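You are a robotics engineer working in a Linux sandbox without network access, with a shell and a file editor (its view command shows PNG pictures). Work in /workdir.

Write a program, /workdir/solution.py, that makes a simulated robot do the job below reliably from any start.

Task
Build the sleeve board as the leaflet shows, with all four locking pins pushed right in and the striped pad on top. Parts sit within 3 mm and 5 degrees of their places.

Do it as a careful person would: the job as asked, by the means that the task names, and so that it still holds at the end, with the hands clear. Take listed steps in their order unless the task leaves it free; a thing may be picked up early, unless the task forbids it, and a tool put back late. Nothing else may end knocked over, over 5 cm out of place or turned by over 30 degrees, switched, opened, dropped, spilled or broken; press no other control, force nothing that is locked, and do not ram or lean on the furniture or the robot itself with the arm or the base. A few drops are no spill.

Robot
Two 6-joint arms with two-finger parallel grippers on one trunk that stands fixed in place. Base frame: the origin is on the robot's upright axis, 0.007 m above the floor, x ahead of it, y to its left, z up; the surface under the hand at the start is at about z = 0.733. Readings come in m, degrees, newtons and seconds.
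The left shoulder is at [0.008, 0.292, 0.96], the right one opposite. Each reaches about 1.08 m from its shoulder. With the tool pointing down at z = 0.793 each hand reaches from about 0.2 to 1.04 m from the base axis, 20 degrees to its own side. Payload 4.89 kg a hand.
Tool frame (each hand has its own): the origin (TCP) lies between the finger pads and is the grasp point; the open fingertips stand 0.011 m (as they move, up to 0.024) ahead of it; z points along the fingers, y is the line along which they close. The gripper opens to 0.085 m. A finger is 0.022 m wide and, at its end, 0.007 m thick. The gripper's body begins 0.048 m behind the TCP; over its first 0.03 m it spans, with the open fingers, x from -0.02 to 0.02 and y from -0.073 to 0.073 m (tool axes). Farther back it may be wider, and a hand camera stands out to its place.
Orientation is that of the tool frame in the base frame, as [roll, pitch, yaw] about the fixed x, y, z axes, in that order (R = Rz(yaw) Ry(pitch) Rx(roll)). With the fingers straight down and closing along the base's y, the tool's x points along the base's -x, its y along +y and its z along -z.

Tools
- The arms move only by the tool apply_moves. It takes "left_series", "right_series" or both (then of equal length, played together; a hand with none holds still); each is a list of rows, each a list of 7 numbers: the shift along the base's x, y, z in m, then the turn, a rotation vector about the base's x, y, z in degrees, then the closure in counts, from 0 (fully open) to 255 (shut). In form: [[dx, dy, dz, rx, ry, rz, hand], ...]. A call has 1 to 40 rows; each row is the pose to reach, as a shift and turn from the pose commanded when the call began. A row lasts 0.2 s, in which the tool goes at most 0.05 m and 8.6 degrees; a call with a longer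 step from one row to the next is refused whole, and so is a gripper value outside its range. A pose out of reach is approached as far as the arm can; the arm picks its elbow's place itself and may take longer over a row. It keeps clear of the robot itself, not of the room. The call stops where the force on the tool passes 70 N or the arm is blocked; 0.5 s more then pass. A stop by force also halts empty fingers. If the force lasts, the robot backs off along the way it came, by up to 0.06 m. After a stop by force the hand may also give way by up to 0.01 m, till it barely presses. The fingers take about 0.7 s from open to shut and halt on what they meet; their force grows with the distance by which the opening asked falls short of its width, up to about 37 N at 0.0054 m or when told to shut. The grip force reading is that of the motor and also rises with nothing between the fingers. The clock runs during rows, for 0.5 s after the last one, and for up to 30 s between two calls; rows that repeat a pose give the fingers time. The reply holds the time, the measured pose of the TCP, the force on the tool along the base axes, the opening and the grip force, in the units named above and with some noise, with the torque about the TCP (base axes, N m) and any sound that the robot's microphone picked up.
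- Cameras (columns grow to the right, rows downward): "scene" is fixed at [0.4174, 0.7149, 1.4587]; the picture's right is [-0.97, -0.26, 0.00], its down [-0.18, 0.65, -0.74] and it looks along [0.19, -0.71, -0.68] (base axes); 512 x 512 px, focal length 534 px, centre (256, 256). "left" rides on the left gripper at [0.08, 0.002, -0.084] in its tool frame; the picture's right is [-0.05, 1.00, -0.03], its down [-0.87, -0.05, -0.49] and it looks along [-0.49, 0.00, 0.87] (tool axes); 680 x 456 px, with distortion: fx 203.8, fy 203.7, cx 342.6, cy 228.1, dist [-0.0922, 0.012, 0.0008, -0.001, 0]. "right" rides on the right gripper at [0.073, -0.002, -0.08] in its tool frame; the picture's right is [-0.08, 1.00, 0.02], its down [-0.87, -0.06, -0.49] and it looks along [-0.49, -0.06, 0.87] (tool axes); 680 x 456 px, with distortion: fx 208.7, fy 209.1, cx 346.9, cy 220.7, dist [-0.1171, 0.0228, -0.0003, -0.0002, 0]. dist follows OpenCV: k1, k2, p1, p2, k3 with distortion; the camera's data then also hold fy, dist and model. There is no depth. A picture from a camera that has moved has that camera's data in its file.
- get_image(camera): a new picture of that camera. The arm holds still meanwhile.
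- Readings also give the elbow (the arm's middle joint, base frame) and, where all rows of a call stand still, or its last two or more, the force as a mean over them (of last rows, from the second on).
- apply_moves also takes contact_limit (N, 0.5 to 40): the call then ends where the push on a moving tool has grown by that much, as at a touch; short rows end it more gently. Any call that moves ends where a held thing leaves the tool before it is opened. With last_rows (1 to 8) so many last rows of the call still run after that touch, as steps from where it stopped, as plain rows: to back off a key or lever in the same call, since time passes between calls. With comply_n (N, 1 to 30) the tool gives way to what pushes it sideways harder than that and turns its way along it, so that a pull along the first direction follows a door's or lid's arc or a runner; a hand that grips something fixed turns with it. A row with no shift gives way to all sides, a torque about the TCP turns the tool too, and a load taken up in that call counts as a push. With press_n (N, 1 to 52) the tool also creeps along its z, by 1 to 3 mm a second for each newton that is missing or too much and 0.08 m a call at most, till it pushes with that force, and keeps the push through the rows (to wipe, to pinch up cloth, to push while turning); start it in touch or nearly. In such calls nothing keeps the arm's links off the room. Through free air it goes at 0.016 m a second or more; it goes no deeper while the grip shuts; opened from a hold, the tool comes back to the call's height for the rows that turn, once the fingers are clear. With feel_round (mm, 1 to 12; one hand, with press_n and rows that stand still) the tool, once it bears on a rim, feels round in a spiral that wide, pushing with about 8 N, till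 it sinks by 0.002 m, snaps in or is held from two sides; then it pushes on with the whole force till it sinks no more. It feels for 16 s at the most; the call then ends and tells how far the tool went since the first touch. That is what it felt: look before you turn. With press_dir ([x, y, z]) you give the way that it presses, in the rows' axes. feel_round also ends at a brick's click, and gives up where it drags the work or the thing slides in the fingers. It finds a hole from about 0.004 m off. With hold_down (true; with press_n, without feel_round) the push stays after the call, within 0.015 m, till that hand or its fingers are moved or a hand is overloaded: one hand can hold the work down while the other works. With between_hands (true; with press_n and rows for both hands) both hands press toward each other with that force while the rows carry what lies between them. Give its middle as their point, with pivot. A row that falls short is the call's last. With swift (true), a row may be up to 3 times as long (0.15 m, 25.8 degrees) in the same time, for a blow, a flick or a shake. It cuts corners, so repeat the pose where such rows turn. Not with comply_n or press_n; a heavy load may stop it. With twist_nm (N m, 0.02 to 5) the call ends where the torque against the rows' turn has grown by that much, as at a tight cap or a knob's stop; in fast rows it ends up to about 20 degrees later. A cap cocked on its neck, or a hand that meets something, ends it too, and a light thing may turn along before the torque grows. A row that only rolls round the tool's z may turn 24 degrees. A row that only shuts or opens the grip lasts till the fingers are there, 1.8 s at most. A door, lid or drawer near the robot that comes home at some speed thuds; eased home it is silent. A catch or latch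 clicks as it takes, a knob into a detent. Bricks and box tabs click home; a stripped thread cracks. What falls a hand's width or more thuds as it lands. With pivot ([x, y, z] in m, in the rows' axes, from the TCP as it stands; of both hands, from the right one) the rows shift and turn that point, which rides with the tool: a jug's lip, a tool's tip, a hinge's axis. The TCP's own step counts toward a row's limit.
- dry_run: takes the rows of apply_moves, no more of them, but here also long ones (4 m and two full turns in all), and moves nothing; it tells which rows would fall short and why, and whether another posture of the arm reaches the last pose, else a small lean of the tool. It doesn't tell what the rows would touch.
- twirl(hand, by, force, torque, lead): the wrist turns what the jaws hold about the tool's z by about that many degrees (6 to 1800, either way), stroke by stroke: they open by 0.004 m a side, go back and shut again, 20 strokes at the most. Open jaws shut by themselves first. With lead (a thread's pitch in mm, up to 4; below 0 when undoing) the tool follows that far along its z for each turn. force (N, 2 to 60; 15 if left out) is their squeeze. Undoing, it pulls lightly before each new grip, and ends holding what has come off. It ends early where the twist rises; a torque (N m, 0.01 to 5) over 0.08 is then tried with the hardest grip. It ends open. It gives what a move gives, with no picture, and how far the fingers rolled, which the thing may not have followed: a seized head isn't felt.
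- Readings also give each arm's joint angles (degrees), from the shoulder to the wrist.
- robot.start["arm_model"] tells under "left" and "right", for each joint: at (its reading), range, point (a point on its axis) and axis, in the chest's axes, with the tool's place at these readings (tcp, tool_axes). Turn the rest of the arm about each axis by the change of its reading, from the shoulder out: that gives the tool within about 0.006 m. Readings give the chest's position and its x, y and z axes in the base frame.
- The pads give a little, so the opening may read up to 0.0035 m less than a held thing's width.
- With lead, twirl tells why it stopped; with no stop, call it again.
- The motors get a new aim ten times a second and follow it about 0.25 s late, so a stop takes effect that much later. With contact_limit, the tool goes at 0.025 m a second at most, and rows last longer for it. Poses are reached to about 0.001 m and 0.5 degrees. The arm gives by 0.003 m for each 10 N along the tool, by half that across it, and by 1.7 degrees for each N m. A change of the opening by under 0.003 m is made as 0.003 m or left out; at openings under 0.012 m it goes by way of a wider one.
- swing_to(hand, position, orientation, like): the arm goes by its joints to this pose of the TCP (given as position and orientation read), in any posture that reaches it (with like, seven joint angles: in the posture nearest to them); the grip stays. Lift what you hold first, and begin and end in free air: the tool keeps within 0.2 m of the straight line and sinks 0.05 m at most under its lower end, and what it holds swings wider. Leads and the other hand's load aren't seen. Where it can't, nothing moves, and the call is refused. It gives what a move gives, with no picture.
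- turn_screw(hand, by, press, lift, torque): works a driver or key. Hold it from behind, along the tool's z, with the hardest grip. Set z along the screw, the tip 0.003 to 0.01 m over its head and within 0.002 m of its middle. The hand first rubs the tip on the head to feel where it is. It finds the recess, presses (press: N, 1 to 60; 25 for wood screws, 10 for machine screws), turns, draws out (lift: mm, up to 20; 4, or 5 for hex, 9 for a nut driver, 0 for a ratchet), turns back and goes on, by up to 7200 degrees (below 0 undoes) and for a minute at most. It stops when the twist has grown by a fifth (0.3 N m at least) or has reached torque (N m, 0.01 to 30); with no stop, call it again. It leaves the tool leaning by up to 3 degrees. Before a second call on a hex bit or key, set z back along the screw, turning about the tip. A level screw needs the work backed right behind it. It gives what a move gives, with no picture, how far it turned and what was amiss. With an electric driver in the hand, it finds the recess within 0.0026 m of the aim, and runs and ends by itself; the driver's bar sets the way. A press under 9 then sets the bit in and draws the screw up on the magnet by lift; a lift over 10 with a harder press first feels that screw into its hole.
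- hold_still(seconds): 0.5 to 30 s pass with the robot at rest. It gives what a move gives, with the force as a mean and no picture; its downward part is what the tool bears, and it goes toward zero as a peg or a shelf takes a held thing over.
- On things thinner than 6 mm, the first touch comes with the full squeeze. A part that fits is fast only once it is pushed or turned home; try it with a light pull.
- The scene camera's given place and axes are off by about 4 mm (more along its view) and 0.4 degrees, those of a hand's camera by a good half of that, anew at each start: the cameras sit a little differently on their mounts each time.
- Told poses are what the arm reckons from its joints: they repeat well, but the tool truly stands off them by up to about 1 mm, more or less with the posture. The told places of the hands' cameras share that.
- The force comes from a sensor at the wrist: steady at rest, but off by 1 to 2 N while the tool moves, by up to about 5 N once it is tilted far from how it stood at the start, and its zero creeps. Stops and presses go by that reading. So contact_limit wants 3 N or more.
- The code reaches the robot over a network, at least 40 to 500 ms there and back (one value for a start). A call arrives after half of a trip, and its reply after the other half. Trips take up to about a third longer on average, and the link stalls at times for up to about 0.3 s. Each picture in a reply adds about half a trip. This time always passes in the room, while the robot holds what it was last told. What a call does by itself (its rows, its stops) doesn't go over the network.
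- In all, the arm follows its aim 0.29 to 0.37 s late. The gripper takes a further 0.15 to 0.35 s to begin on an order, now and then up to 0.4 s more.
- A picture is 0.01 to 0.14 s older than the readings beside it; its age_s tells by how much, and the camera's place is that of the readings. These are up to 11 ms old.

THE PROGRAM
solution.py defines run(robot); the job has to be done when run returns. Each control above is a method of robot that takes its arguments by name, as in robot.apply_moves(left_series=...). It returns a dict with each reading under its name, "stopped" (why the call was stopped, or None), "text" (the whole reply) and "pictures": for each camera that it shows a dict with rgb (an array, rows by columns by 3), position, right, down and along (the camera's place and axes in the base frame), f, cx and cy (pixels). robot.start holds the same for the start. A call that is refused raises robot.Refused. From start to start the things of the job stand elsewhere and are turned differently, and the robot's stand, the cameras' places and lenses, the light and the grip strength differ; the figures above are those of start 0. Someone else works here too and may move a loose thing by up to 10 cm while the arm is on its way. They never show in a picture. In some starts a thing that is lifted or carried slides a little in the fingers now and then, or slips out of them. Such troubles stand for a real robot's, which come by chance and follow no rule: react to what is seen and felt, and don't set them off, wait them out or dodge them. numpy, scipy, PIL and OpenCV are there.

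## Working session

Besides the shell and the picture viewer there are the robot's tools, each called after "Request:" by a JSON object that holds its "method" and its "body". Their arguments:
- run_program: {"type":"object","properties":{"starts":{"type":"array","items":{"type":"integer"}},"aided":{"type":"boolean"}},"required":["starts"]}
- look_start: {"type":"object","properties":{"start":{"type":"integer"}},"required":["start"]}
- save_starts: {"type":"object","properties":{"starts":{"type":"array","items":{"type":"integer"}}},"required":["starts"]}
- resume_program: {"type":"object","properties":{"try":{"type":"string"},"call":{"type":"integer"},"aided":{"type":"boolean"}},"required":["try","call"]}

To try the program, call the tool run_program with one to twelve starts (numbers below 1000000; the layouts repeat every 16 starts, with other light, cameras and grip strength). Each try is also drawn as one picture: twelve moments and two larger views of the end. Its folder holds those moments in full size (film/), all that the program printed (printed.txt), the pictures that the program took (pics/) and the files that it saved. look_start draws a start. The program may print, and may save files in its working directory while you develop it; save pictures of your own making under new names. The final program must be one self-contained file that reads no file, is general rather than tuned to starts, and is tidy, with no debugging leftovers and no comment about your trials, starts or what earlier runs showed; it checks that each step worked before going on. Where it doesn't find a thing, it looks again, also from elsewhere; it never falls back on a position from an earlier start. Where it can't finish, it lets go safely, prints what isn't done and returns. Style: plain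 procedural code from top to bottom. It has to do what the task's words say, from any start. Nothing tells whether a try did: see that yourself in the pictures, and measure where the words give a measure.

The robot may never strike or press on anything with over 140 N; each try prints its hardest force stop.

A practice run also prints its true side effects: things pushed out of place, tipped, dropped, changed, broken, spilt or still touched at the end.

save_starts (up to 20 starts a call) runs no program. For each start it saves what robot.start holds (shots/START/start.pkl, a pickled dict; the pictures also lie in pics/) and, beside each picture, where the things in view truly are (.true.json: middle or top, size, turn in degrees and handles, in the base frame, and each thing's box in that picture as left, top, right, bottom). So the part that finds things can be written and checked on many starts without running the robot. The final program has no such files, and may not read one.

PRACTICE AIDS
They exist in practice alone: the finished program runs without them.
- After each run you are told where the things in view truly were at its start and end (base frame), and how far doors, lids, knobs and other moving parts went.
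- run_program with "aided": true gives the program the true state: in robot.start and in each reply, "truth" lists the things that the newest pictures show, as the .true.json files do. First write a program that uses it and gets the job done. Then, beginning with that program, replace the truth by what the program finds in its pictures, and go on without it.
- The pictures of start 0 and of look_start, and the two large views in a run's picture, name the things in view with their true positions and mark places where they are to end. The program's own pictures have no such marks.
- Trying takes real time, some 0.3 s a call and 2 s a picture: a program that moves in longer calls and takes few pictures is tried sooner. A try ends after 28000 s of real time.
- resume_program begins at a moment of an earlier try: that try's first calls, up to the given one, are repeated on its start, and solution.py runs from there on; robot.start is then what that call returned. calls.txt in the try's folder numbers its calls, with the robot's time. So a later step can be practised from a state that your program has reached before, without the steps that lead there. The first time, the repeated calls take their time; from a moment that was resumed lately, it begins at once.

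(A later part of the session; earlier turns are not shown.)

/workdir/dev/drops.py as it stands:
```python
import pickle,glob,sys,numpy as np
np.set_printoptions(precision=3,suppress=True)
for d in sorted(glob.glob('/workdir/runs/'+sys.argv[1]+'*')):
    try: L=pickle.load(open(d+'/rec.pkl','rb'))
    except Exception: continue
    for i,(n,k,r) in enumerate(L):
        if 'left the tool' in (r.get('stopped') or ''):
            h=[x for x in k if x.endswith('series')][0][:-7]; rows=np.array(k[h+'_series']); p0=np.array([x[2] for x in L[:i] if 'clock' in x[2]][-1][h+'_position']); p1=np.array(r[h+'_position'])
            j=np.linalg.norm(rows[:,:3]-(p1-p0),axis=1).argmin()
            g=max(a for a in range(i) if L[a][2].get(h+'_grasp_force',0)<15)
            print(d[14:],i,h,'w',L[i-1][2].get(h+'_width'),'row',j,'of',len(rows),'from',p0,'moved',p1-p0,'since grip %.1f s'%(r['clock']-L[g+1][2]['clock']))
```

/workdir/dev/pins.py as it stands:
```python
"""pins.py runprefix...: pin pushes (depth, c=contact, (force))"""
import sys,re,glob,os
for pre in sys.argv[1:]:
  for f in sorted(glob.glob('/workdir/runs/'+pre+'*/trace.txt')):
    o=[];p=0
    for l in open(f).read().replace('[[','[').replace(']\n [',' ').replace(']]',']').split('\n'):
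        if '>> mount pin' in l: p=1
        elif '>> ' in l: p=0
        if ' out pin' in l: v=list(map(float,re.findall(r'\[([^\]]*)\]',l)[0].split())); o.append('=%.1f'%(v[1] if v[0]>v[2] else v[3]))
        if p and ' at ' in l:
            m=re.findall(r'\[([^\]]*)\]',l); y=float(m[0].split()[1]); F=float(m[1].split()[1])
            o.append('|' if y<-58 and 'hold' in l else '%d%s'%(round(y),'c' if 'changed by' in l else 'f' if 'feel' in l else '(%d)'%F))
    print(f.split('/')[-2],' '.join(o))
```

```bash
cd /workdir/dev; for s in 109 110 111 120; do echo == $s; ./tr 029_start$s | grep -E "SETB|ERR|FORCED|found|move|refreshed"; done; python3 drops.py 029; python3 pins.py 029
```

```text
== 109
86 ERR base [ 1.6 -0.8 -0.4] -97 0
155 ERR pin 3 [-1.7 -0.6 -0.3] -97 89
177 ERR pin 4 [-1.7 0.2 -1.1] -97 88
208 ERR dowel 1 [-0.1 -0.2 -4.2] 146 1
213 ERR dowel 1 [ 0.1 0.2 -4.2] 146 1
238 ERR dowel 2 [ 0.3 -0.6 -4.2] -55 0
243 ERR dowel 2 [ 1.5 -0.1 -4.2] -55 0
257 SETBACK pad slipped out of the fingers
263 found pad 3 [723.5 23.2 755.3] [ 0. 0. 57.3]
== 110
62 move knee left [ 0. -0.7 -0.7] [560. 267.3 810.7]
68 SETBACK knee slipped out of the fingers
75 found knee 3 [537.6 289.6 761.9] [-0. 57.3 -0. ]
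75 move knee left [ 0. -0.9 -0.5] [560. 287.3 810.7]
130 ERR pin 2 [ 2.1 0.2 -0.2] -83 90
230 ERR dowel 1 [ 1.5 -0. -1.7] -73 0
239 ERR dowel 1 [ 0.2 0.3 -4.1] -73 1
244 ERR dowel 1 [ 1.1 0.1 -4.1] -73 1
269 ERR dowel 2 [ 0.4 0.3 -4.1] -167 1
274 ERR dowel 2 [ 1. 0.4 -4.1] -167 1
== 111
66 SETBACK knee slipped out of the fingers
72 found holder 3 [714.4 285.2 749.6] [ 0. 0. 57.3]
72 refreshed holder [-3.1 2.4 -0. ] [ -0. -0. -176.1]
72 found knee 3 [707. 392.2 770.9] [13.9 55.4 -5. ]
72 move knee left [ 0. -0.9 0.5] [860. 293. 802.4]
126 ERR pin 2 [ 1.9 -0.5 0. ] -91 90
229 ERR dowel 1 [ 0.9 -1. -4.8] 19 4
234 ERR dowel 1 [ 0.5 -0.9 -4.8] 19 4
259 ERR dowel 2 [ 0.2 -1.1 -3.8] 155 1
264 ERR dowel 2 [ 1.3 -1.4 -3.8] 155 1
== 120
74 ERR pin 1 [ 1.6 -0.7 0.1] -74 90
97 move arm left [ 0. 0. -1.] [460. 327.2 739.9]
112 ERR pin 2 [1.6 0.5 0.1] -75 90
207 ERR dowel 1 [ 2.4 -0.7 -0.9] 98 0
215 ERR dowel 1 [ 0.5 -0.2 -6.4] 98 1
221 ERR dowel 1 [ 1.5 -0.4 -6.4] 98 1
246 ERR dowel 2 [-0.4 0.6 -8.4] -113 2
251 ERR dowel 2 [-0.2 0.4 -8.4] -113 2
029_start109 257 left w 0.0568 row 6 of 17 from [0.728 0.023 0.797] moved [-0.     0.     0.174] since grip 4.8 s
029_start110 68 left w 0.04 row 2 of 4 from [0.606 0.241 0.776] moved [-0.   -0.    0.03] since grip 1.7 s
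029_start111 66 left w 0.0325 row 6 of 33 from [0.791 0.404 0.867] moved [ 0.    -0.001  0.164] since grip 8.3 s
029_start109 | -1c -2c =-0.9 | -1c -1c =0.4 | -1c -1c =0.6 | -1c =0.2
029_start110 | -2c -1c =-0.7 | -53c -52c 0c =-0.7 | -53c 1c =1.1 | -33c -6c 1c =0.9
029_start111 | 1c =-0.4 | 1c =-0.1 | 2c =0.2 | 1c =0.4
029_start120 | -51c 0c =-0.7 | 1c =-0.2 | 1c =-0.8 | 0c =-0.5
```

View /workdir/runs/029_start110/film.png

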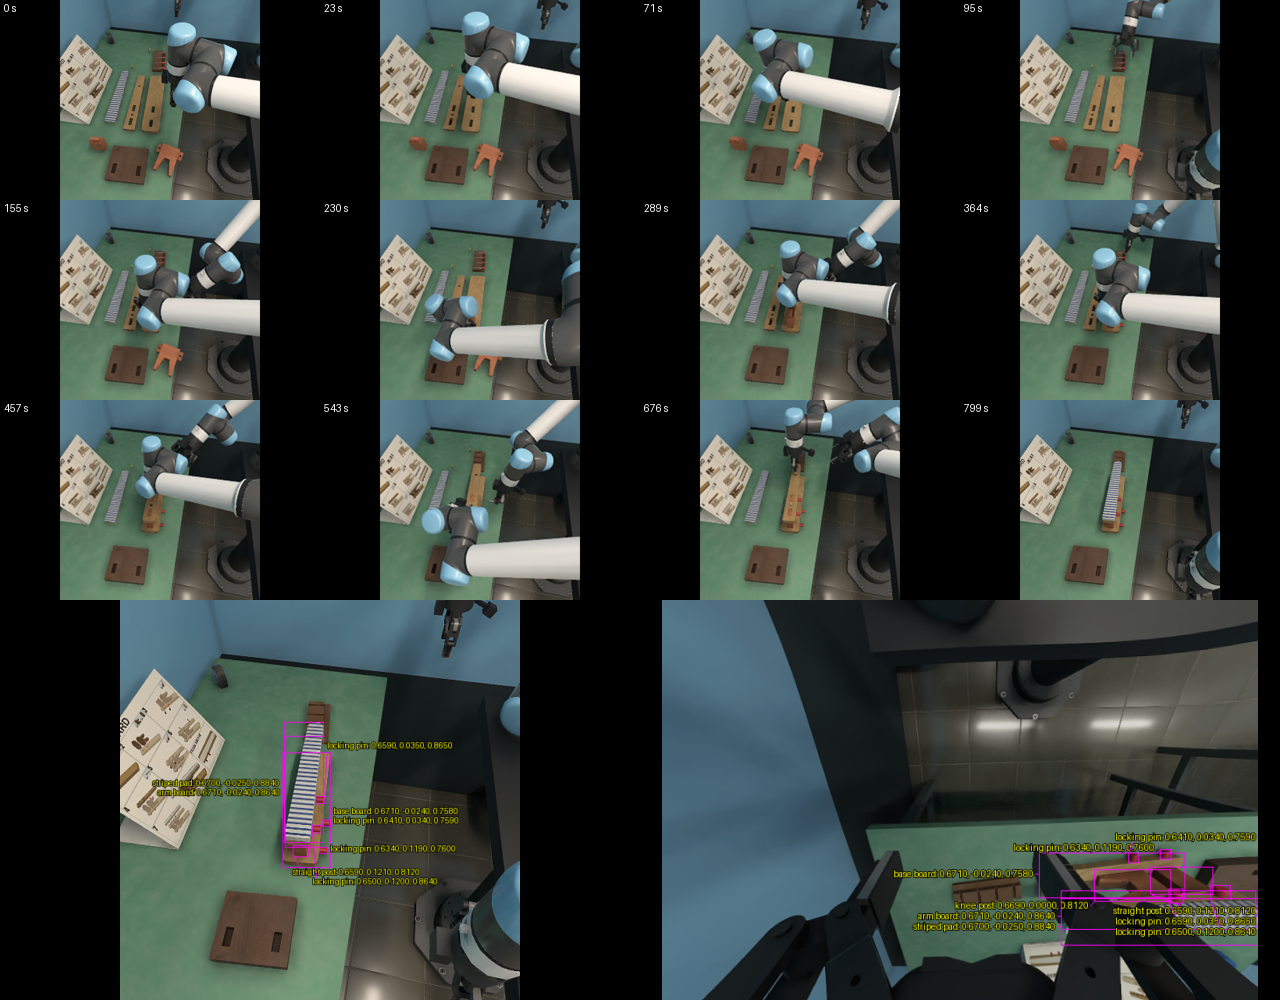

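```bash
cd /workdir; ls shots | wc -l; ls shots/3001 shots/3001/pics; cat shots/3001/pics/*scene.true.json | head -c 1500; python3 - <<E
import cv2,glob,numpy as np
ims=[]
for s in [3000,3001,3002,3003,3016,3017,3018,3019,3032,3033,3034,3035]:
    f=glob.glob(f'shots/{s}/pics/*scene.png')[0]; im=cv2.imread(f)[40:340,0:200]
    ims.append(cv2.resize(im,None,fx=1.6,fy=1.6,interpolation=cv2.INTER_CUBIC))
cv2.imwrite('dev/v/leaf.png' if __import__('os').path.isdir('dev/v') else 'v/leaf.png',np.vstack([np.hstack(ims[i:i+6]) for i in (0,6)]))
E
ls -d v dev/v 2>/dev/null
```

```text
76
shots/3001:
pics
start.pkl

shots/3001/pics:
000_left.json
000_left.png
000_left.true.json
000_right.json
000_right.png
000_right.true.json
000_scene.json
000_scene.png
000_scene.true.json
{"time_s": 0.0, "things": [{"name": "base board", "centre": [0.634, -0.066, 0.743], "size": [0.405, 0.096, 0.025], "yaw": -81.0, "tilt": 0, "foot_top_z": [0.731, 0.756], "box": [126, 237, 331, 323]}, {"name": "straight post", "centre": [0.512, 0.123, 0.797], "size": [0.06, 0.034, 0.132], "yaw": -115.0, "tilt": 0, "foot_top_z": [0.731, 0.863], "box": [89, 216, 123, 286]}, {"name": "knee post", "centre": [0.681, 0.35, 0.802], "size": [0.136, 0.034, 0.132], "yaw": -105.0, "tilt": 5, "foot_top_z": [0.73, 0.874], "box": [68, 151, 115, 214]}, {"name": "arm board", "centre": [0.738, -0.024, 0.742], "size": [0.405, 0.064, 0.021], "yaw": -86.0, "tilt": 0, "foot_top_z": [0.731, 0.752], "box": [155, 212, 329, 282]}, {"name": "locking pin", "centre": [0.512, -0.348, 0.749], "size": [0.017, 0.017, 0.085], "yaw": -64.0, "tilt": 90, "foot_top_z": [0.741, 0.758], "box": [317, 354, 329, 398]}, {"name": "locking pin", "centre": [0.535, -0.396, 0.749], "size": [0.017, 0.017, 0.085], "yaw": -64.0, "tilt": 90, "foot_top_z": [0.741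, 0.758], "box": [354, 357, 365, 402]}, {"name": "locking pin", "centre": [0.559, -0.444, 0.749], "size": [0.017, 0.017, 0.085], "yaw": -64.0, "tilt": 90, "foot_top_z": [0.741, 0.758], "box": [390, 360, 403, 406]}, {"name": "locking pin", "centre": [0.582, -0.492, 0.749], "size": [0.017, 0.017, 0.085], "yaw": -64.0, "tilt": 90, "foot_top_z": [0.741, 0.758], "box": [426, 364, 440, 410]}, {"name": "dowel", "centre": [0.677, -0.357, 0.745], "size": [0.013, 0.013, 0.028], "yv
```

View /workdir/v/leaf.png

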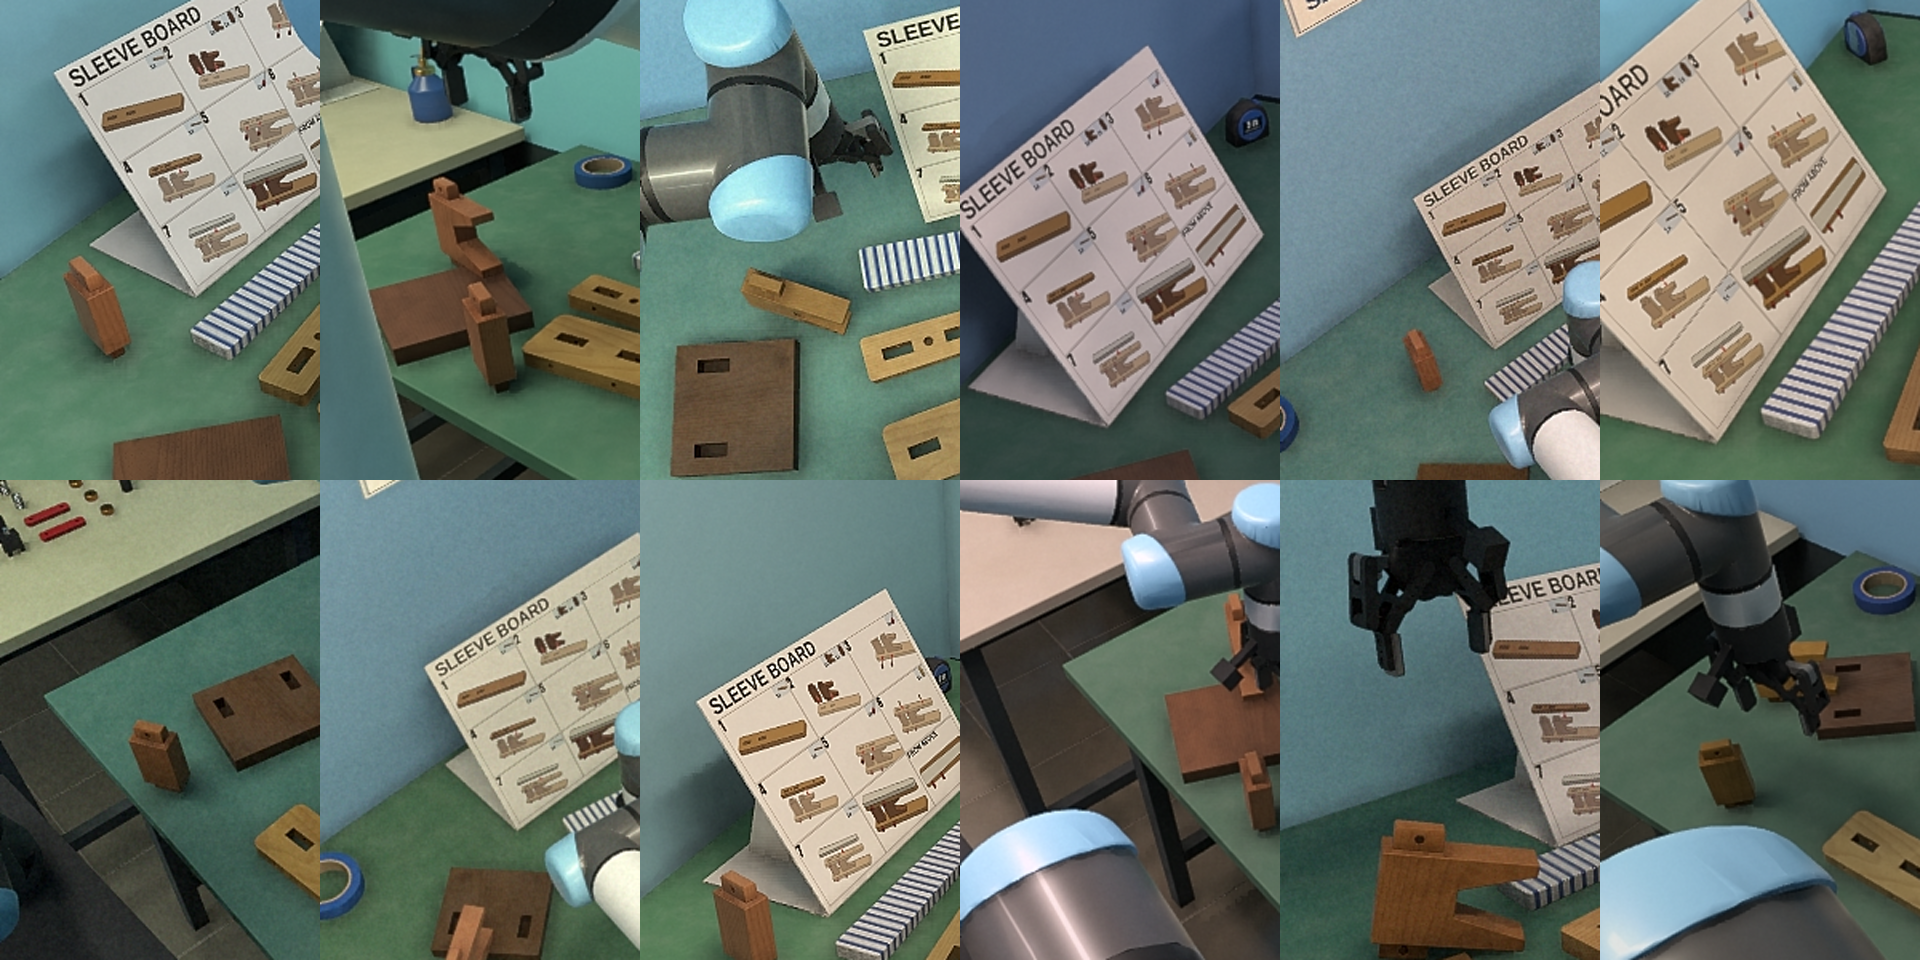

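```bash
cd /workdir; cat dev/fake.py; cat dev/ed.py
```

```text
"""fake.py run ...: planning test with an ideal robot. env SEEDS (perturbed copies), DROP (prob), V verbose"""
from top import *
import time, t1 as M
class Fake:
    class Refused(Exception): pass
    def __init__(s,job): s.job=job; s.r=dict(job['reading']); s.r['pictures']={}; s.t=0; s.grip=None; s.ymin=0; s.xmin=1
    def apply_moves(s,**k):
        h=next(h for h in HANDS if h+'_series' in k); rows=np.array(k[h+'_series']); A=s.job['aim'][h]; r=dict(s.r); s.t+=.2*len(rows)+.8
        for row in rows:
            T=frame(A[:3,3]+row[:3],turn(row[3:6],1)@A[:3,:3]); p,rad=arm_points(s.job,h,T,.05); s.ymin=min(s.ymin,(p[:,1]-rad).min()); s.xmin=min(s.xmin,p[rad==0,0].min())
        r[h+'_position']=T[:3,3]-.003*Z*('press_n' in k); r[h+'_orientation']=Rotation.from_matrix(T[:3,:3]).as_euler('xyz',degrees=True)
        w=FULL_OPENING*(1-row[6]/255)
        if row[6]==255 and s.grip and s.grip[0]==h: w=s.grip[1]
        r[h+'_width']=w; r[h+'_force']=[0,0,k.get('press_n',0)]; r['stopped']=None; s.r=r; return r
V=os.environ.get('V'); notes=[]
M.say=lambda *a: (print(*a) if V else None); M._check=lambda *a:None; M.print=lambda *a: notes.append(str(a[0]))
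M.take_view=lambda job,h:dict(hand=h); M.standing_out=lambda *a:0
def refit(job,views,g):
    if len(views)<2 and job['load'] and g['names'][0] not in job['built']: notes.append('noside '+g['names'][0])
    return True
M.refit=refit; M.refit_held=lambda job,views,h: refit(job,views,dict(names=[job['load'][h][0]]))
_take,_let,_line=M.take,M.let_go,M.line_up
def take(job,n,p):
    T=job['things'][n]['T']@p['grip']; notes.append('%s%s:%s%d'%('MOVE ' if 'spot' in p else '',n[0]+n[-1],p['hand'][0],angle_between(T[:3,2],-Z)+.5)); job['robot'].grip=(p['hand'],p['width'])
    try: _take(job,n,p)
    except Setback: job['robot'].grip=None; raise
def let_go(job,h): job['robot'].grip=None; _let(job,h)
def line_up(job,n,p):
    if rng.random()<float(os.environ.get('DROP',0)):
        a,b=middle_of(job,n),put_pose(job,n,p)[0][:3,3]; th=job['things'][n]; L=LIES[th['kind']]; t=rng.random()
        for i in range(999):
            R=turn(Z,rng.random()*360 if SHAPES[th['kind']]['radius']<.15 else heading(th['T'][:,0])+10*rng.normal())@L[rng.integers(len(L))]; c=SHAPES[th['kind']]['corners']*job['scale']@R.T
            T=frame(np.r_[(a+t*(b-a))[:2]+(.02+.001*i)*rng.normal(size=2),job['table']-c[:,2].min()],R)
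            if room_for_thing(job,n,T)>0 and on_map(job['bare'],T[:3,3]): break
        th['T']=T; notes.append('DROP'); job['robot'].grip=None; del job['load'][p['hand']]; go_straight(job,p['hand'],shifted(job['aim'][p['hand']],.05*Z)); M.lose(job,n); raise Setback('')
    _line(job,n,p)
def push_home(job,n,p):
    put,way=put_pose(job,n,p); go_straight(job,p['hand'],shifted(put,-.5*way*(n in DOWELS))); return True
def set_down(job,n,p): go_straight(job,p['hand'],put_pose(job,n,p)[0]); job['things'][n]['T']=p['spot']; M.let_go(job,p['hand'])
def push(job,h,way,limit):
    if h in job['load']: go_straight(job,h,shifted(job['aim'][h],Z*(job['table']-corners_of(job,job['things'][job['load'][h][0]])[:,2].min())))
_lose=M.lose; kept={}
def lose(job,n): kept[n]=job['things'][n]; _lose(job,n)
def look_for(job,n):
    k=len(M.views_round(job,job['lost'][n])); job['things'][n]=kept[n]
    if k<3: notes.append(f'only {k} views')
for f in (take,let_go,push_home,set_down,push,lose,look_for,line_up): setattr(M,f.__name__,f)
def start(r,seed):
    global rng; rng=np.random.default_rng(seed+1000*int(r.split('start')[1])); d=rundir(r); S=pickle.load(open(d+'/snaps.pkl','rb')); k=min(S['snaps']); job=pickle.loads(zlib.decompress(S['snaps'][k][1]))
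    job['reading']=[x[2] for x in pickle.load(open(d+'/rec.pkl','rb'))[:k+1] if 'left_position' in x[2]][-1]; job.update(secured=[],hindered=[],setbacks=0,chance=np.random.default_rng(0)); job['robot']=Fake(job)
    for c in sorted(S['snaps']):
        for n,t in pickle.loads(zlib.decompress(S['snaps'][c][1]))['things'].items():
            if n not in job['things']: job['things'][n]=truth_things([t for x in pickle.load(open(d+'/rec.pkl','rb'))[:k] for t in x[2].get('truth',[]) if KIND.get(t['name'])==n][:1],job['scale']).get(n,t)
    if 'bounds' not in job:
        for l in ('bare','top','clutter','workplace'): job[l]=job[l][16:]
        job['clutter'][:22]=0; corners=np.vstack([corners_of(job,t) for t in job['things'].values()]); reach=np.vstack([OWN_SPACE,corners+(.28,.21,0),corners-(0,.21,0)]); job['bounds']=reach.min(0),reach.max(0)
    if seed:
        f=rng.uniform(.93,1.08)/job['scale']; dz=rng.uniform(.73,.75)-job['table']
        for t in job['things'].values(): t['T']=shifted(t['T'],Z*(dz+(f-1)*(t['T'][2,3]-job['table'])))
        job['scale']*=f; job['table']+=dz
        for i in range(int(os.environ.get('MOVED',0))):
            n=rng.choice(os.environ.get('WHO',','.join(ORDER)).split(',')); th=job['things'][n]
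            for i in range(99):
                T=shifted(th['T'],turn(Z,rng.random()*360)@X*rng.uniform(.03,.1))
                if room_for_thing(job,n,T)>0.005 and on_map(job['bare'],corners_of(job,dict(th,T=T))).all():
                    if n in PINS: T=frame(np.r_[T[:2,3],job['table']+.0098*job['scale']],turn(Z,heading(T[:,2]))@LIES['pin'][0])
                    notes.append(f"({n} moved {(T-th['T'])[:2,3]})"); th['T']=T; break
    return job
def latest(r): return r if 'start' in r else os.path.basename(os.path.dirname([f for f in sorted(glob.glob(f'/workdir/runs/*/snaps.pkl')) if int(f.split('start')[1].split('/')[0])%16==int(r) and pickle.load(open(f,'rb'))['first']==0 and pickle.load(open(f,'rb'))['snaps']][-1]))
if __name__=='__main__':
  for r in sys.argv[1:]:
    r=latest(r)
    for seed in eval(os.environ.get('SEEDS','[0]')):
        notes.clear(); job=start(r,seed); t0=time.time(); M.build(job); M.withdraw(job); ok=len(job['secured'])==10
        short=[n for n in notes if n and (os.environ.get('ALL') or ':' not in n or 'MOVE' in n or int(n.split(':')[1][1:])>25)]
        print(r[9:],seed,'OK' if ok else 'FAIL','%ds y%.2f x%.2f'%(time.time()-t0,job['robot'].ymin,job['robot'].xmin),'; '.join(k+('' if c==1 else f' x{c}') for k,g in itertools.groupby(short) for c in [len(list(g))])[:260],flush=True)
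def sub(p,*pairs):
    import glob
    p=glob.glob('/workdir/src/'+p+'*')[0]; s=open(p).read()
    for a,b in zip(pairs[::2],pairs[1::2]):
        assert s.count(a)==1,(p,a,s.count(a)); s=s.replace(a,b)
    open(p,'w').write(s)
def put(text,after=None):
    """replace (or insert after another) the top-level functions in text"""
    import glob,re
    for f in re.split(r'\n\n\n(?=def |@)',text.strip()):
        name=re.search(r'^def (\w+)',f,re.M)[1]
        for target,keep in ((name,False),(after,True)):
            hit=[(p,m) for p in sorted(glob.glob('/workdir/src/*.py')) for m in [re.search(r'^(@.*\n)?def %s\(.*\n(?:(?:[ ].*)?\n)*'%target,open(p).read(),re.M)] if m]
            if hit: break
        else: raise Exception('no place for '+name)
        p,m=hit[0]; s=open(p).read(); open(p,'w').write(s[:m.end() if keep else m.start()]+f+'\n\n\n'+s[m.end():]); after=name
def drop(*names):
    import glob,re
    for p in glob.glob('/workdir/src/*.py'):
        s=open(p).read()
        for n in names: s=re.sub(r'^(@.*\n)?def %s\(.*\n(?:(?:[ ].*)?\n)*'%n,'',s,flags=re.M)
        open(p,'w').write(s)
```

```bash
cd /workdir; cat src/40_views.py
```

```text
# ---------------------------------------------------------------- pictures

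def camera_pose(job, view):
    """Where the camera truly was: its told place, corrected by the measured error of its mount."""
    error = job["mount"][view["hand"]] + view["error"]
    return view["told"] @ frame(error[:3], Rotation.from_rotvec(error[3:]).as_matrix())


def to_pixels(view, q):
    """Pixels of points in the camera's frame, and whether they lie in the picture."""
    lens = view["lens"]
    depth = np.maximum(q[..., 2], np.hypot(q[..., 0], q[..., 1]) / 3 + 1e-6)
    x, y = q[..., 0] / depth, q[..., 1] / depth
    k1, k2, p1, p2, k3 = lens["dist"]
    r = x * x + y * y
    gain = 1 + r * (k1 + r * (k2 + r * k3))
    u = lens["f"] * (x * gain + 2 * p1 * x * y + p2 * (r + 2 * x * x)) + lens["cx"] - 0.5
    v = lens["fy"] * (y * gain + p1 * (r + 2 * y * y) + 2 * p2 * x * y) + lens["cy"] - 0.5
    rows, columns = lens["rgb"].shape[:2]
    return np.stack([u, v], -1), (r < 4) & (u > 6) & (u < columns - 7) & (v > 6) & (v < rows - 7)


def project(job, view, points):
    """Pixels of points in the base frame, and whether the picture shows them past the fingers."""
    pixels, inside = to_pixels(view, place(inverse(camera_pose(job, view)), points))
    return pixels, inside & (pixel_values(view["free"], pixels) > 0)


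def pixel_values(image, pixels):
    at = np.clip(np.rint(pixels).astype(int), 0, np.array(image.shape[1::-1]) - 1)
    return image[at[..., 1], at[..., 0]]


def outline_mask(view, pieces):
    """The pixels that convex pieces, given in the camera's frame, cover."""
    mask = np.zeros(view["lens"]["rgb"].shape[:2], np.uint8)
    for piece in pieces:
        if len(piece) <= 12:
            piece = ((piece[:, None] + piece[None]) / 2).reshape(-1, 3)
        piece = piece[piece[:, 2] > 0]
        if len(piece) > 2:
            pixels = np.rint(to_pixels(view, piece)[0]).astype(np.int32)
            cv2.fillConvexPoly(mask, cv2.convexHull(pixels), 1)
    return mask


def mask_fingers(job, view):
    T = inverse(camera_pose(job, view)) @ view["tool"]
    fingers = outline_mask(view, [place(T, piece) for piece in hand_pieces(view["width"])])
    margin = 7 if view["hand"] in job["calibrated"] else 21
    other_arm = outline_mask(view, [place(inverse(camera_pose(job, view)), piece) for piece in view["other_arm"]])
    view["free"] = 1 - (other_arm | cv2.dilate(fingers, cv2.getStructuringElement(cv2.MORPH_ELLIPSE, (margin,) * 2)))
    return fingers


def known_tint(job, view, what, samples, guess):
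    """The tint that the table or the wood has for this camera, from its first views of it."""
    known = job["tints"].setdefault((view["hand"], what), [])
    if len(samples) > 100 and len(known) < 12:
        known.append(np.median(samples, 0))
    return np.median(known or [guess], 0)


def colour_classes(job, view, rgb, fingers):
    """Masks of table, wood, pin heads and stripes, told apart by the tints of table and base board."""
    logs = np.log(cv2.GaussianBlur(rgb, (0, 0), 0.8) + 2)
    tint = logs[..., [0, 2]] - logs[..., [1]]
    grey = np.median(tint[fingers], 0)
    spots = box(np.arange(0.3, 0.9, 0.01), np.arange(-0.55, 0.55, 0.01), (job["table"],))
    pixels, shown = project(job, view, spots)
    samples = pixel_values(tint, pixels[shown])
    red, blue = (samples - grey).T
    green = known_tint(job, view, "table", samples[(red < 0.05) & (red + blue < -0.08)], grey - 0.2)
    on_base = "base" in job["things"] and silhouette(job, view, job["things"]["base"])
    brown = known_tint(job, view, "wood", tint[on_base & (view["free"] > 0)], green + (0.52, -0.2)) - green
    red, blue = (tint - green).transpose(2, 0, 1)
    warmth = (red - blue) / (brown[0] - brown[1])
    redder = red - brown[0] + 0.3 * (blue - brown[1])
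    return dict(table=(red < 0.12) & (red > -0.35) & (abs(blue) < 0.15) & (red + blue < 0.2),
                wood=(red > 0.3 * brown[0]) & (warmth > 0.31) & (redder < 0.4),
                stripes=cv2.blur(np.float32((red + blue > 0.17) & (warmth < 0.41)), (3, 3)) > 0.5,
                red=redder > 0.35)


def edge_maps(rgb):
    """Edge directions as doubled angles, near 0 on plain areas, at several blurs."""
    smooth = cv2.GaussianBlur(rgb, (0, 0), 0.7)
    gv, gu = np.gradient(smooth, axis=(0, 1))
    doubled = np.dstack([(gu * gu - gv * gv).sum(2), 2 * (gu * gv).sum(2)])
    power = (gu * gu + gv * gv).sum(2)
    doubled /= (0.5 * power + 0.5 * cv2.dilate(power, np.ones((3, 3))) + 25)[..., None]
    return {blur: np.rint(40 * blur * cv2.GaussianBlur(doubled, (0, 0), blur)).astype(np.int8) for blur in (0.7, 1.5, 3)}


def interpret(job, view):
    """Adds the masks and edge maps to a view."""
    rgb = view["lens"]["rgb"].astype(np.float32)
    fingers = cv2.erode(mask_fingers(job, view), np.ones((45, 45), np.uint8)) > 0
    colours = colour_classes(job, view, rgb, fingers)
    red, stripes = (cv2.GaussianBlur(np.float32(colours[name]), (0, 0), 0.8) for name in ("red", "stripes"))
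    smooth = cv2.blur(rgb, (3, 1))
    view["grain"] = np.median(np.linalg.norm(smooth[2:] - smooth[:-2], axis=2)[view["free"][1:-1] > 0])
    view.update(colours=colours, light=np.dstack([rgb ** 2, 150 ** 2 * red]).astype(np.uint16),
                edges=edge_maps(np.dstack([rgb, 150 * red])), pad_edges=edge_maps(np.dstack([50 * stripes] * 2)))
    return view


def make_view(job, hand, picture):
    u, _, vt = np.linalg.svd(np.array([picture["right"], picture["down"], picture["along"]]).T)
    return interpret(job, dict(hand=hand, lens=picture, told=frame(picture["position"], u @ vt), error=np.zeros(6),
                               tool=tool_pose(job, hand), width=opening(job, hand),
                               other_arm=arm_pieces(job, other_hand(hand))))


def take_view(job, hand):
    return make_view(job, hand, job["robot"].get_image(camera=hand)["pictures"][hand])


# ---------------------------------------------------------------- fitting shapes to edges

def hidden_by(job, thing, eye, points):
    """Which points the thing hides from the eye."""
    shape, T = SHAPES[thing["kind"]], inverse(thing["T"])
    eye, points = place(T, eye) / job["scale"], place(T, points) / job["scale"]
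    hidden = np.zeros(len(points), bool)
    near = np.linalg.norm(np.cross(unit(points - eye), eye), axis=1) < shape["radius"]
    for solid in shape["solids"] if near.any() else ():
        a = solid[:, :3] @ eye + solid[:, 3] + 3e-4
        b = points[near] @ solid[:, :3].T + solid[:, 3] + 3e-4
        t = a / np.where(abs(a - b) < 1e-12, 1e-12, a - b)
        hidden[near] |= np.where(b < a, t, 0).max(1).clip(0) < np.where(b > a, t, 1).min(1).clip(None, 1)
    return hidden


def visible_edges(job, view, name):
    """Samples on those edges of a thing that this view should show, and the edges' directions."""
    thing = job["things"][name]
    shape, T = SHAPES[thing["kind"]], thing["T"]
    eye = camera_pose(job, view)[:3, 3]
    points = place(T, shape["points"] * job["scale"])
    toward = unit(eye - points) @ T[:3, :3]
    low, high = np.sort([(toward * shape[n]).sum(1) for n in ("n1", "n2")], 0)
    shown = np.where(shape["sharp"], (high > 0.2) & ((low < 0) | (low > 0.15)), low * high < 0)
    index = np.flatnonzero(shown & project(job, view, points)[1])
    for other in job["things"].values():
        if (thing["kind"], other["kind"]) != ("pin", "rest"):
            index = index[~hidden_by(job, other, eye, points[index])]
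    return points[index], shape["along"][index] @ T[:3, :3].T


def edge_normals(job, view, points, along):
    pixels = project(job, view, points)[0]
    tangent = project(job, view, points + 1e-4 * along)[0] - pixels
    return pixels, unit(tangent)[:, ::-1] * (-1, 1)


def edge_offsets(view, pixels, normals, span):
    """How far along its normal each sample lies from the picture's edge, and that edge's contrast."""
    steps = np.arange(-span - 1.5, span + 1.6, 0.5)
    profile = 0
    for aside in (-1, 0, 1):
        at = pixels + aside * normals[:, ::-1] * (-1, 1)
        at = (at[:, None] + normals[:, None] * steps[:, None]).astype(np.float32)
        profile = profile + cv2.remap(view["light"], at, None, cv2.INTER_CUBIC).clip(1) / 3
    slope = np.linalg.norm(profile[:, 3:] - profile[:, :-3], axis=2)
    contrast = np.linalg.norm(np.sqrt(profile[:, 4:-1]) - np.sqrt(profile[:, 1:-4]), axis=2)
    steps = steps[1:-4] + 0.75
    contrast *= (slope[:, 1:-1] >= slope[:, :-2]) & (slope[:, 1:-1] > slope[:, 2:])
    best = (np.sqrt(contrast) * np.exp(-0.5 * (steps / span) ** 2)).argmax(1)
    rows = np.arange(len(best))
    before, peak, after = (slope[rows, best + k] for k in range(3))
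    fraction = (before - after) / np.minimum(before - 2 * peak + after, -1e-6)
    return steps[best] + 0.25 * fraction.clip(-1, 1), contrast[rows, best]


def freedom(names, pivot, shift, degrees):
    """Things that move as one in a fit, by about so much along and about the axes of the pivot."""
    return dict(names=names, pivot=pivot, moved=np.zeros(6),
                spread=np.r_[np.broadcast_to(shift, 3), np.radians(np.broadcast_to(degrees, 3))] + 1e-7)


def resting(job, names, shift=0.01, degrees=8):
    """The freedom of things that can only slide on what they lie on."""
    return freedom(names, frame(job["things"][names[0]]["T"][:3, 3]), (shift, shift, 0), (0, 0, degrees))


def move_things(job, names, change):
    for name in names:
        T = change @ job["things"][name]["T"]
        job["things"][name]["T"] = frame(T[:3, 3], Rotation.from_matrix(T[:3, :3]).as_matrix())


def fit(job, views, groups, spans=(6, 4, 3, 2, 2), calibrate=False):
    """Moves the groups of things till their edges lie on those in the views.

    With calibrate, the cameras' mounts, the kit's scale and the table's height are fitted too."""
    first_view, first_mount = 6 * len(groups), 6 * (len(groups) + len(views))
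    loose = 1.0 if calibrate else 1e-5
    wobble = np.repeat([5e-4, 1e-3], 3) * (1.0 if len(views) > 1 else 1e-3)
    spread = np.concatenate([group["spread"] for group in groups] + [wobble] * len(views)
                            + [loose * np.repeat([0.004, 0.005], 3)] * 2 + [loose * np.array([0.1, 0.03])])
    for view in views:
        view["error"] = np.zeros(6)
    for span in spans:
        state = np.concatenate([group["moved"] for group in groups] + [view["error"] for view in views]
                               + [job["mount"][hand] * calibrate for hand in HANDS] + [np.zeros(2)])
        H, b = np.diag(spread ** -2.0), -state / spread ** 2
        for (v, view), (g, group) in itertools.product(enumerate(views), enumerate(groups)):
            for name in group["names"]:
                points, along = visible_edges(job, view, name)
                if len(points) < 3:
                    continue
                pixels, normals = edge_normals(job, view, points, along)
                offsets, contrast = edge_offsets(view, pixels, normals, span)
                nudged = project(job, view, points + 1e-5 * np.eye(3)[:, None])[0]
                gain = ((nudged - pixels) * normals).sum(2).T / 1e-5

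                def effect(T):
                    return np.c_[gain @ T[:3, :3], np.cross(points - T[:3, 3], gain) @ T[:3, :3]]

                foot = np.r_[job["things"][name]["T"][:2, 3], job["table"]]
                by_camera = -effect(camera_pose(job, view))
                J = np.c_[effect(group["pivot"]), by_camera, by_camera,
                          (gain * (points - foot)).sum(1), gain[:, 2]]
                starts = 6 * g, first_view + 6 * v, first_mount + 6 * HANDS.index(view["hand"])
                columns = np.r_[np.add.outer(starts, np.arange(6)).ravel(), -2, -1]
                weight = (np.clip(contrast / 12 - 0.35, 0, 1) / ((0.25 * span) ** 2 + 1.5 * offsets ** 2)
                          * np.minimum(np.linalg.norm(gain, axis=1) / 1200, 1))
                H[np.ix_(columns, columns)] += J.T @ (J * weight[:, None])
                b[columns] += J.T @ (weight * offsets)
        step = spread * np.linalg.solve(H * np.outer(spread, spread), b * spread)
        steps = iter(step[:-2].reshape(-1, 6))
        for group, change in zip(groups, steps):
            pivot = group["pivot"] @ frame(change[:3], Rotation.from_rotvec(change[3:]).as_matrix())
            move_things(job, group["names"], pivot @ inverse(group["pivot"]))
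            group.update(pivot=pivot, moved=group["moved"] + change)
        for view, change in zip(views, steps):
            view["error"] = view["error"] + change
        if calibrate:
            for hand, change in zip(HANDS, steps):
                job["mount"][hand] = job["mount"][hand] + change
            for thing in job["things"].values():
                thing["T"] = shifted(thing["T"], Z * (step[-1] + step[-2] * (thing["T"][2, 3] - job["table"])))
            job["scale"] *= 1 + step[-2]
            job["table"] += step[-1]
```

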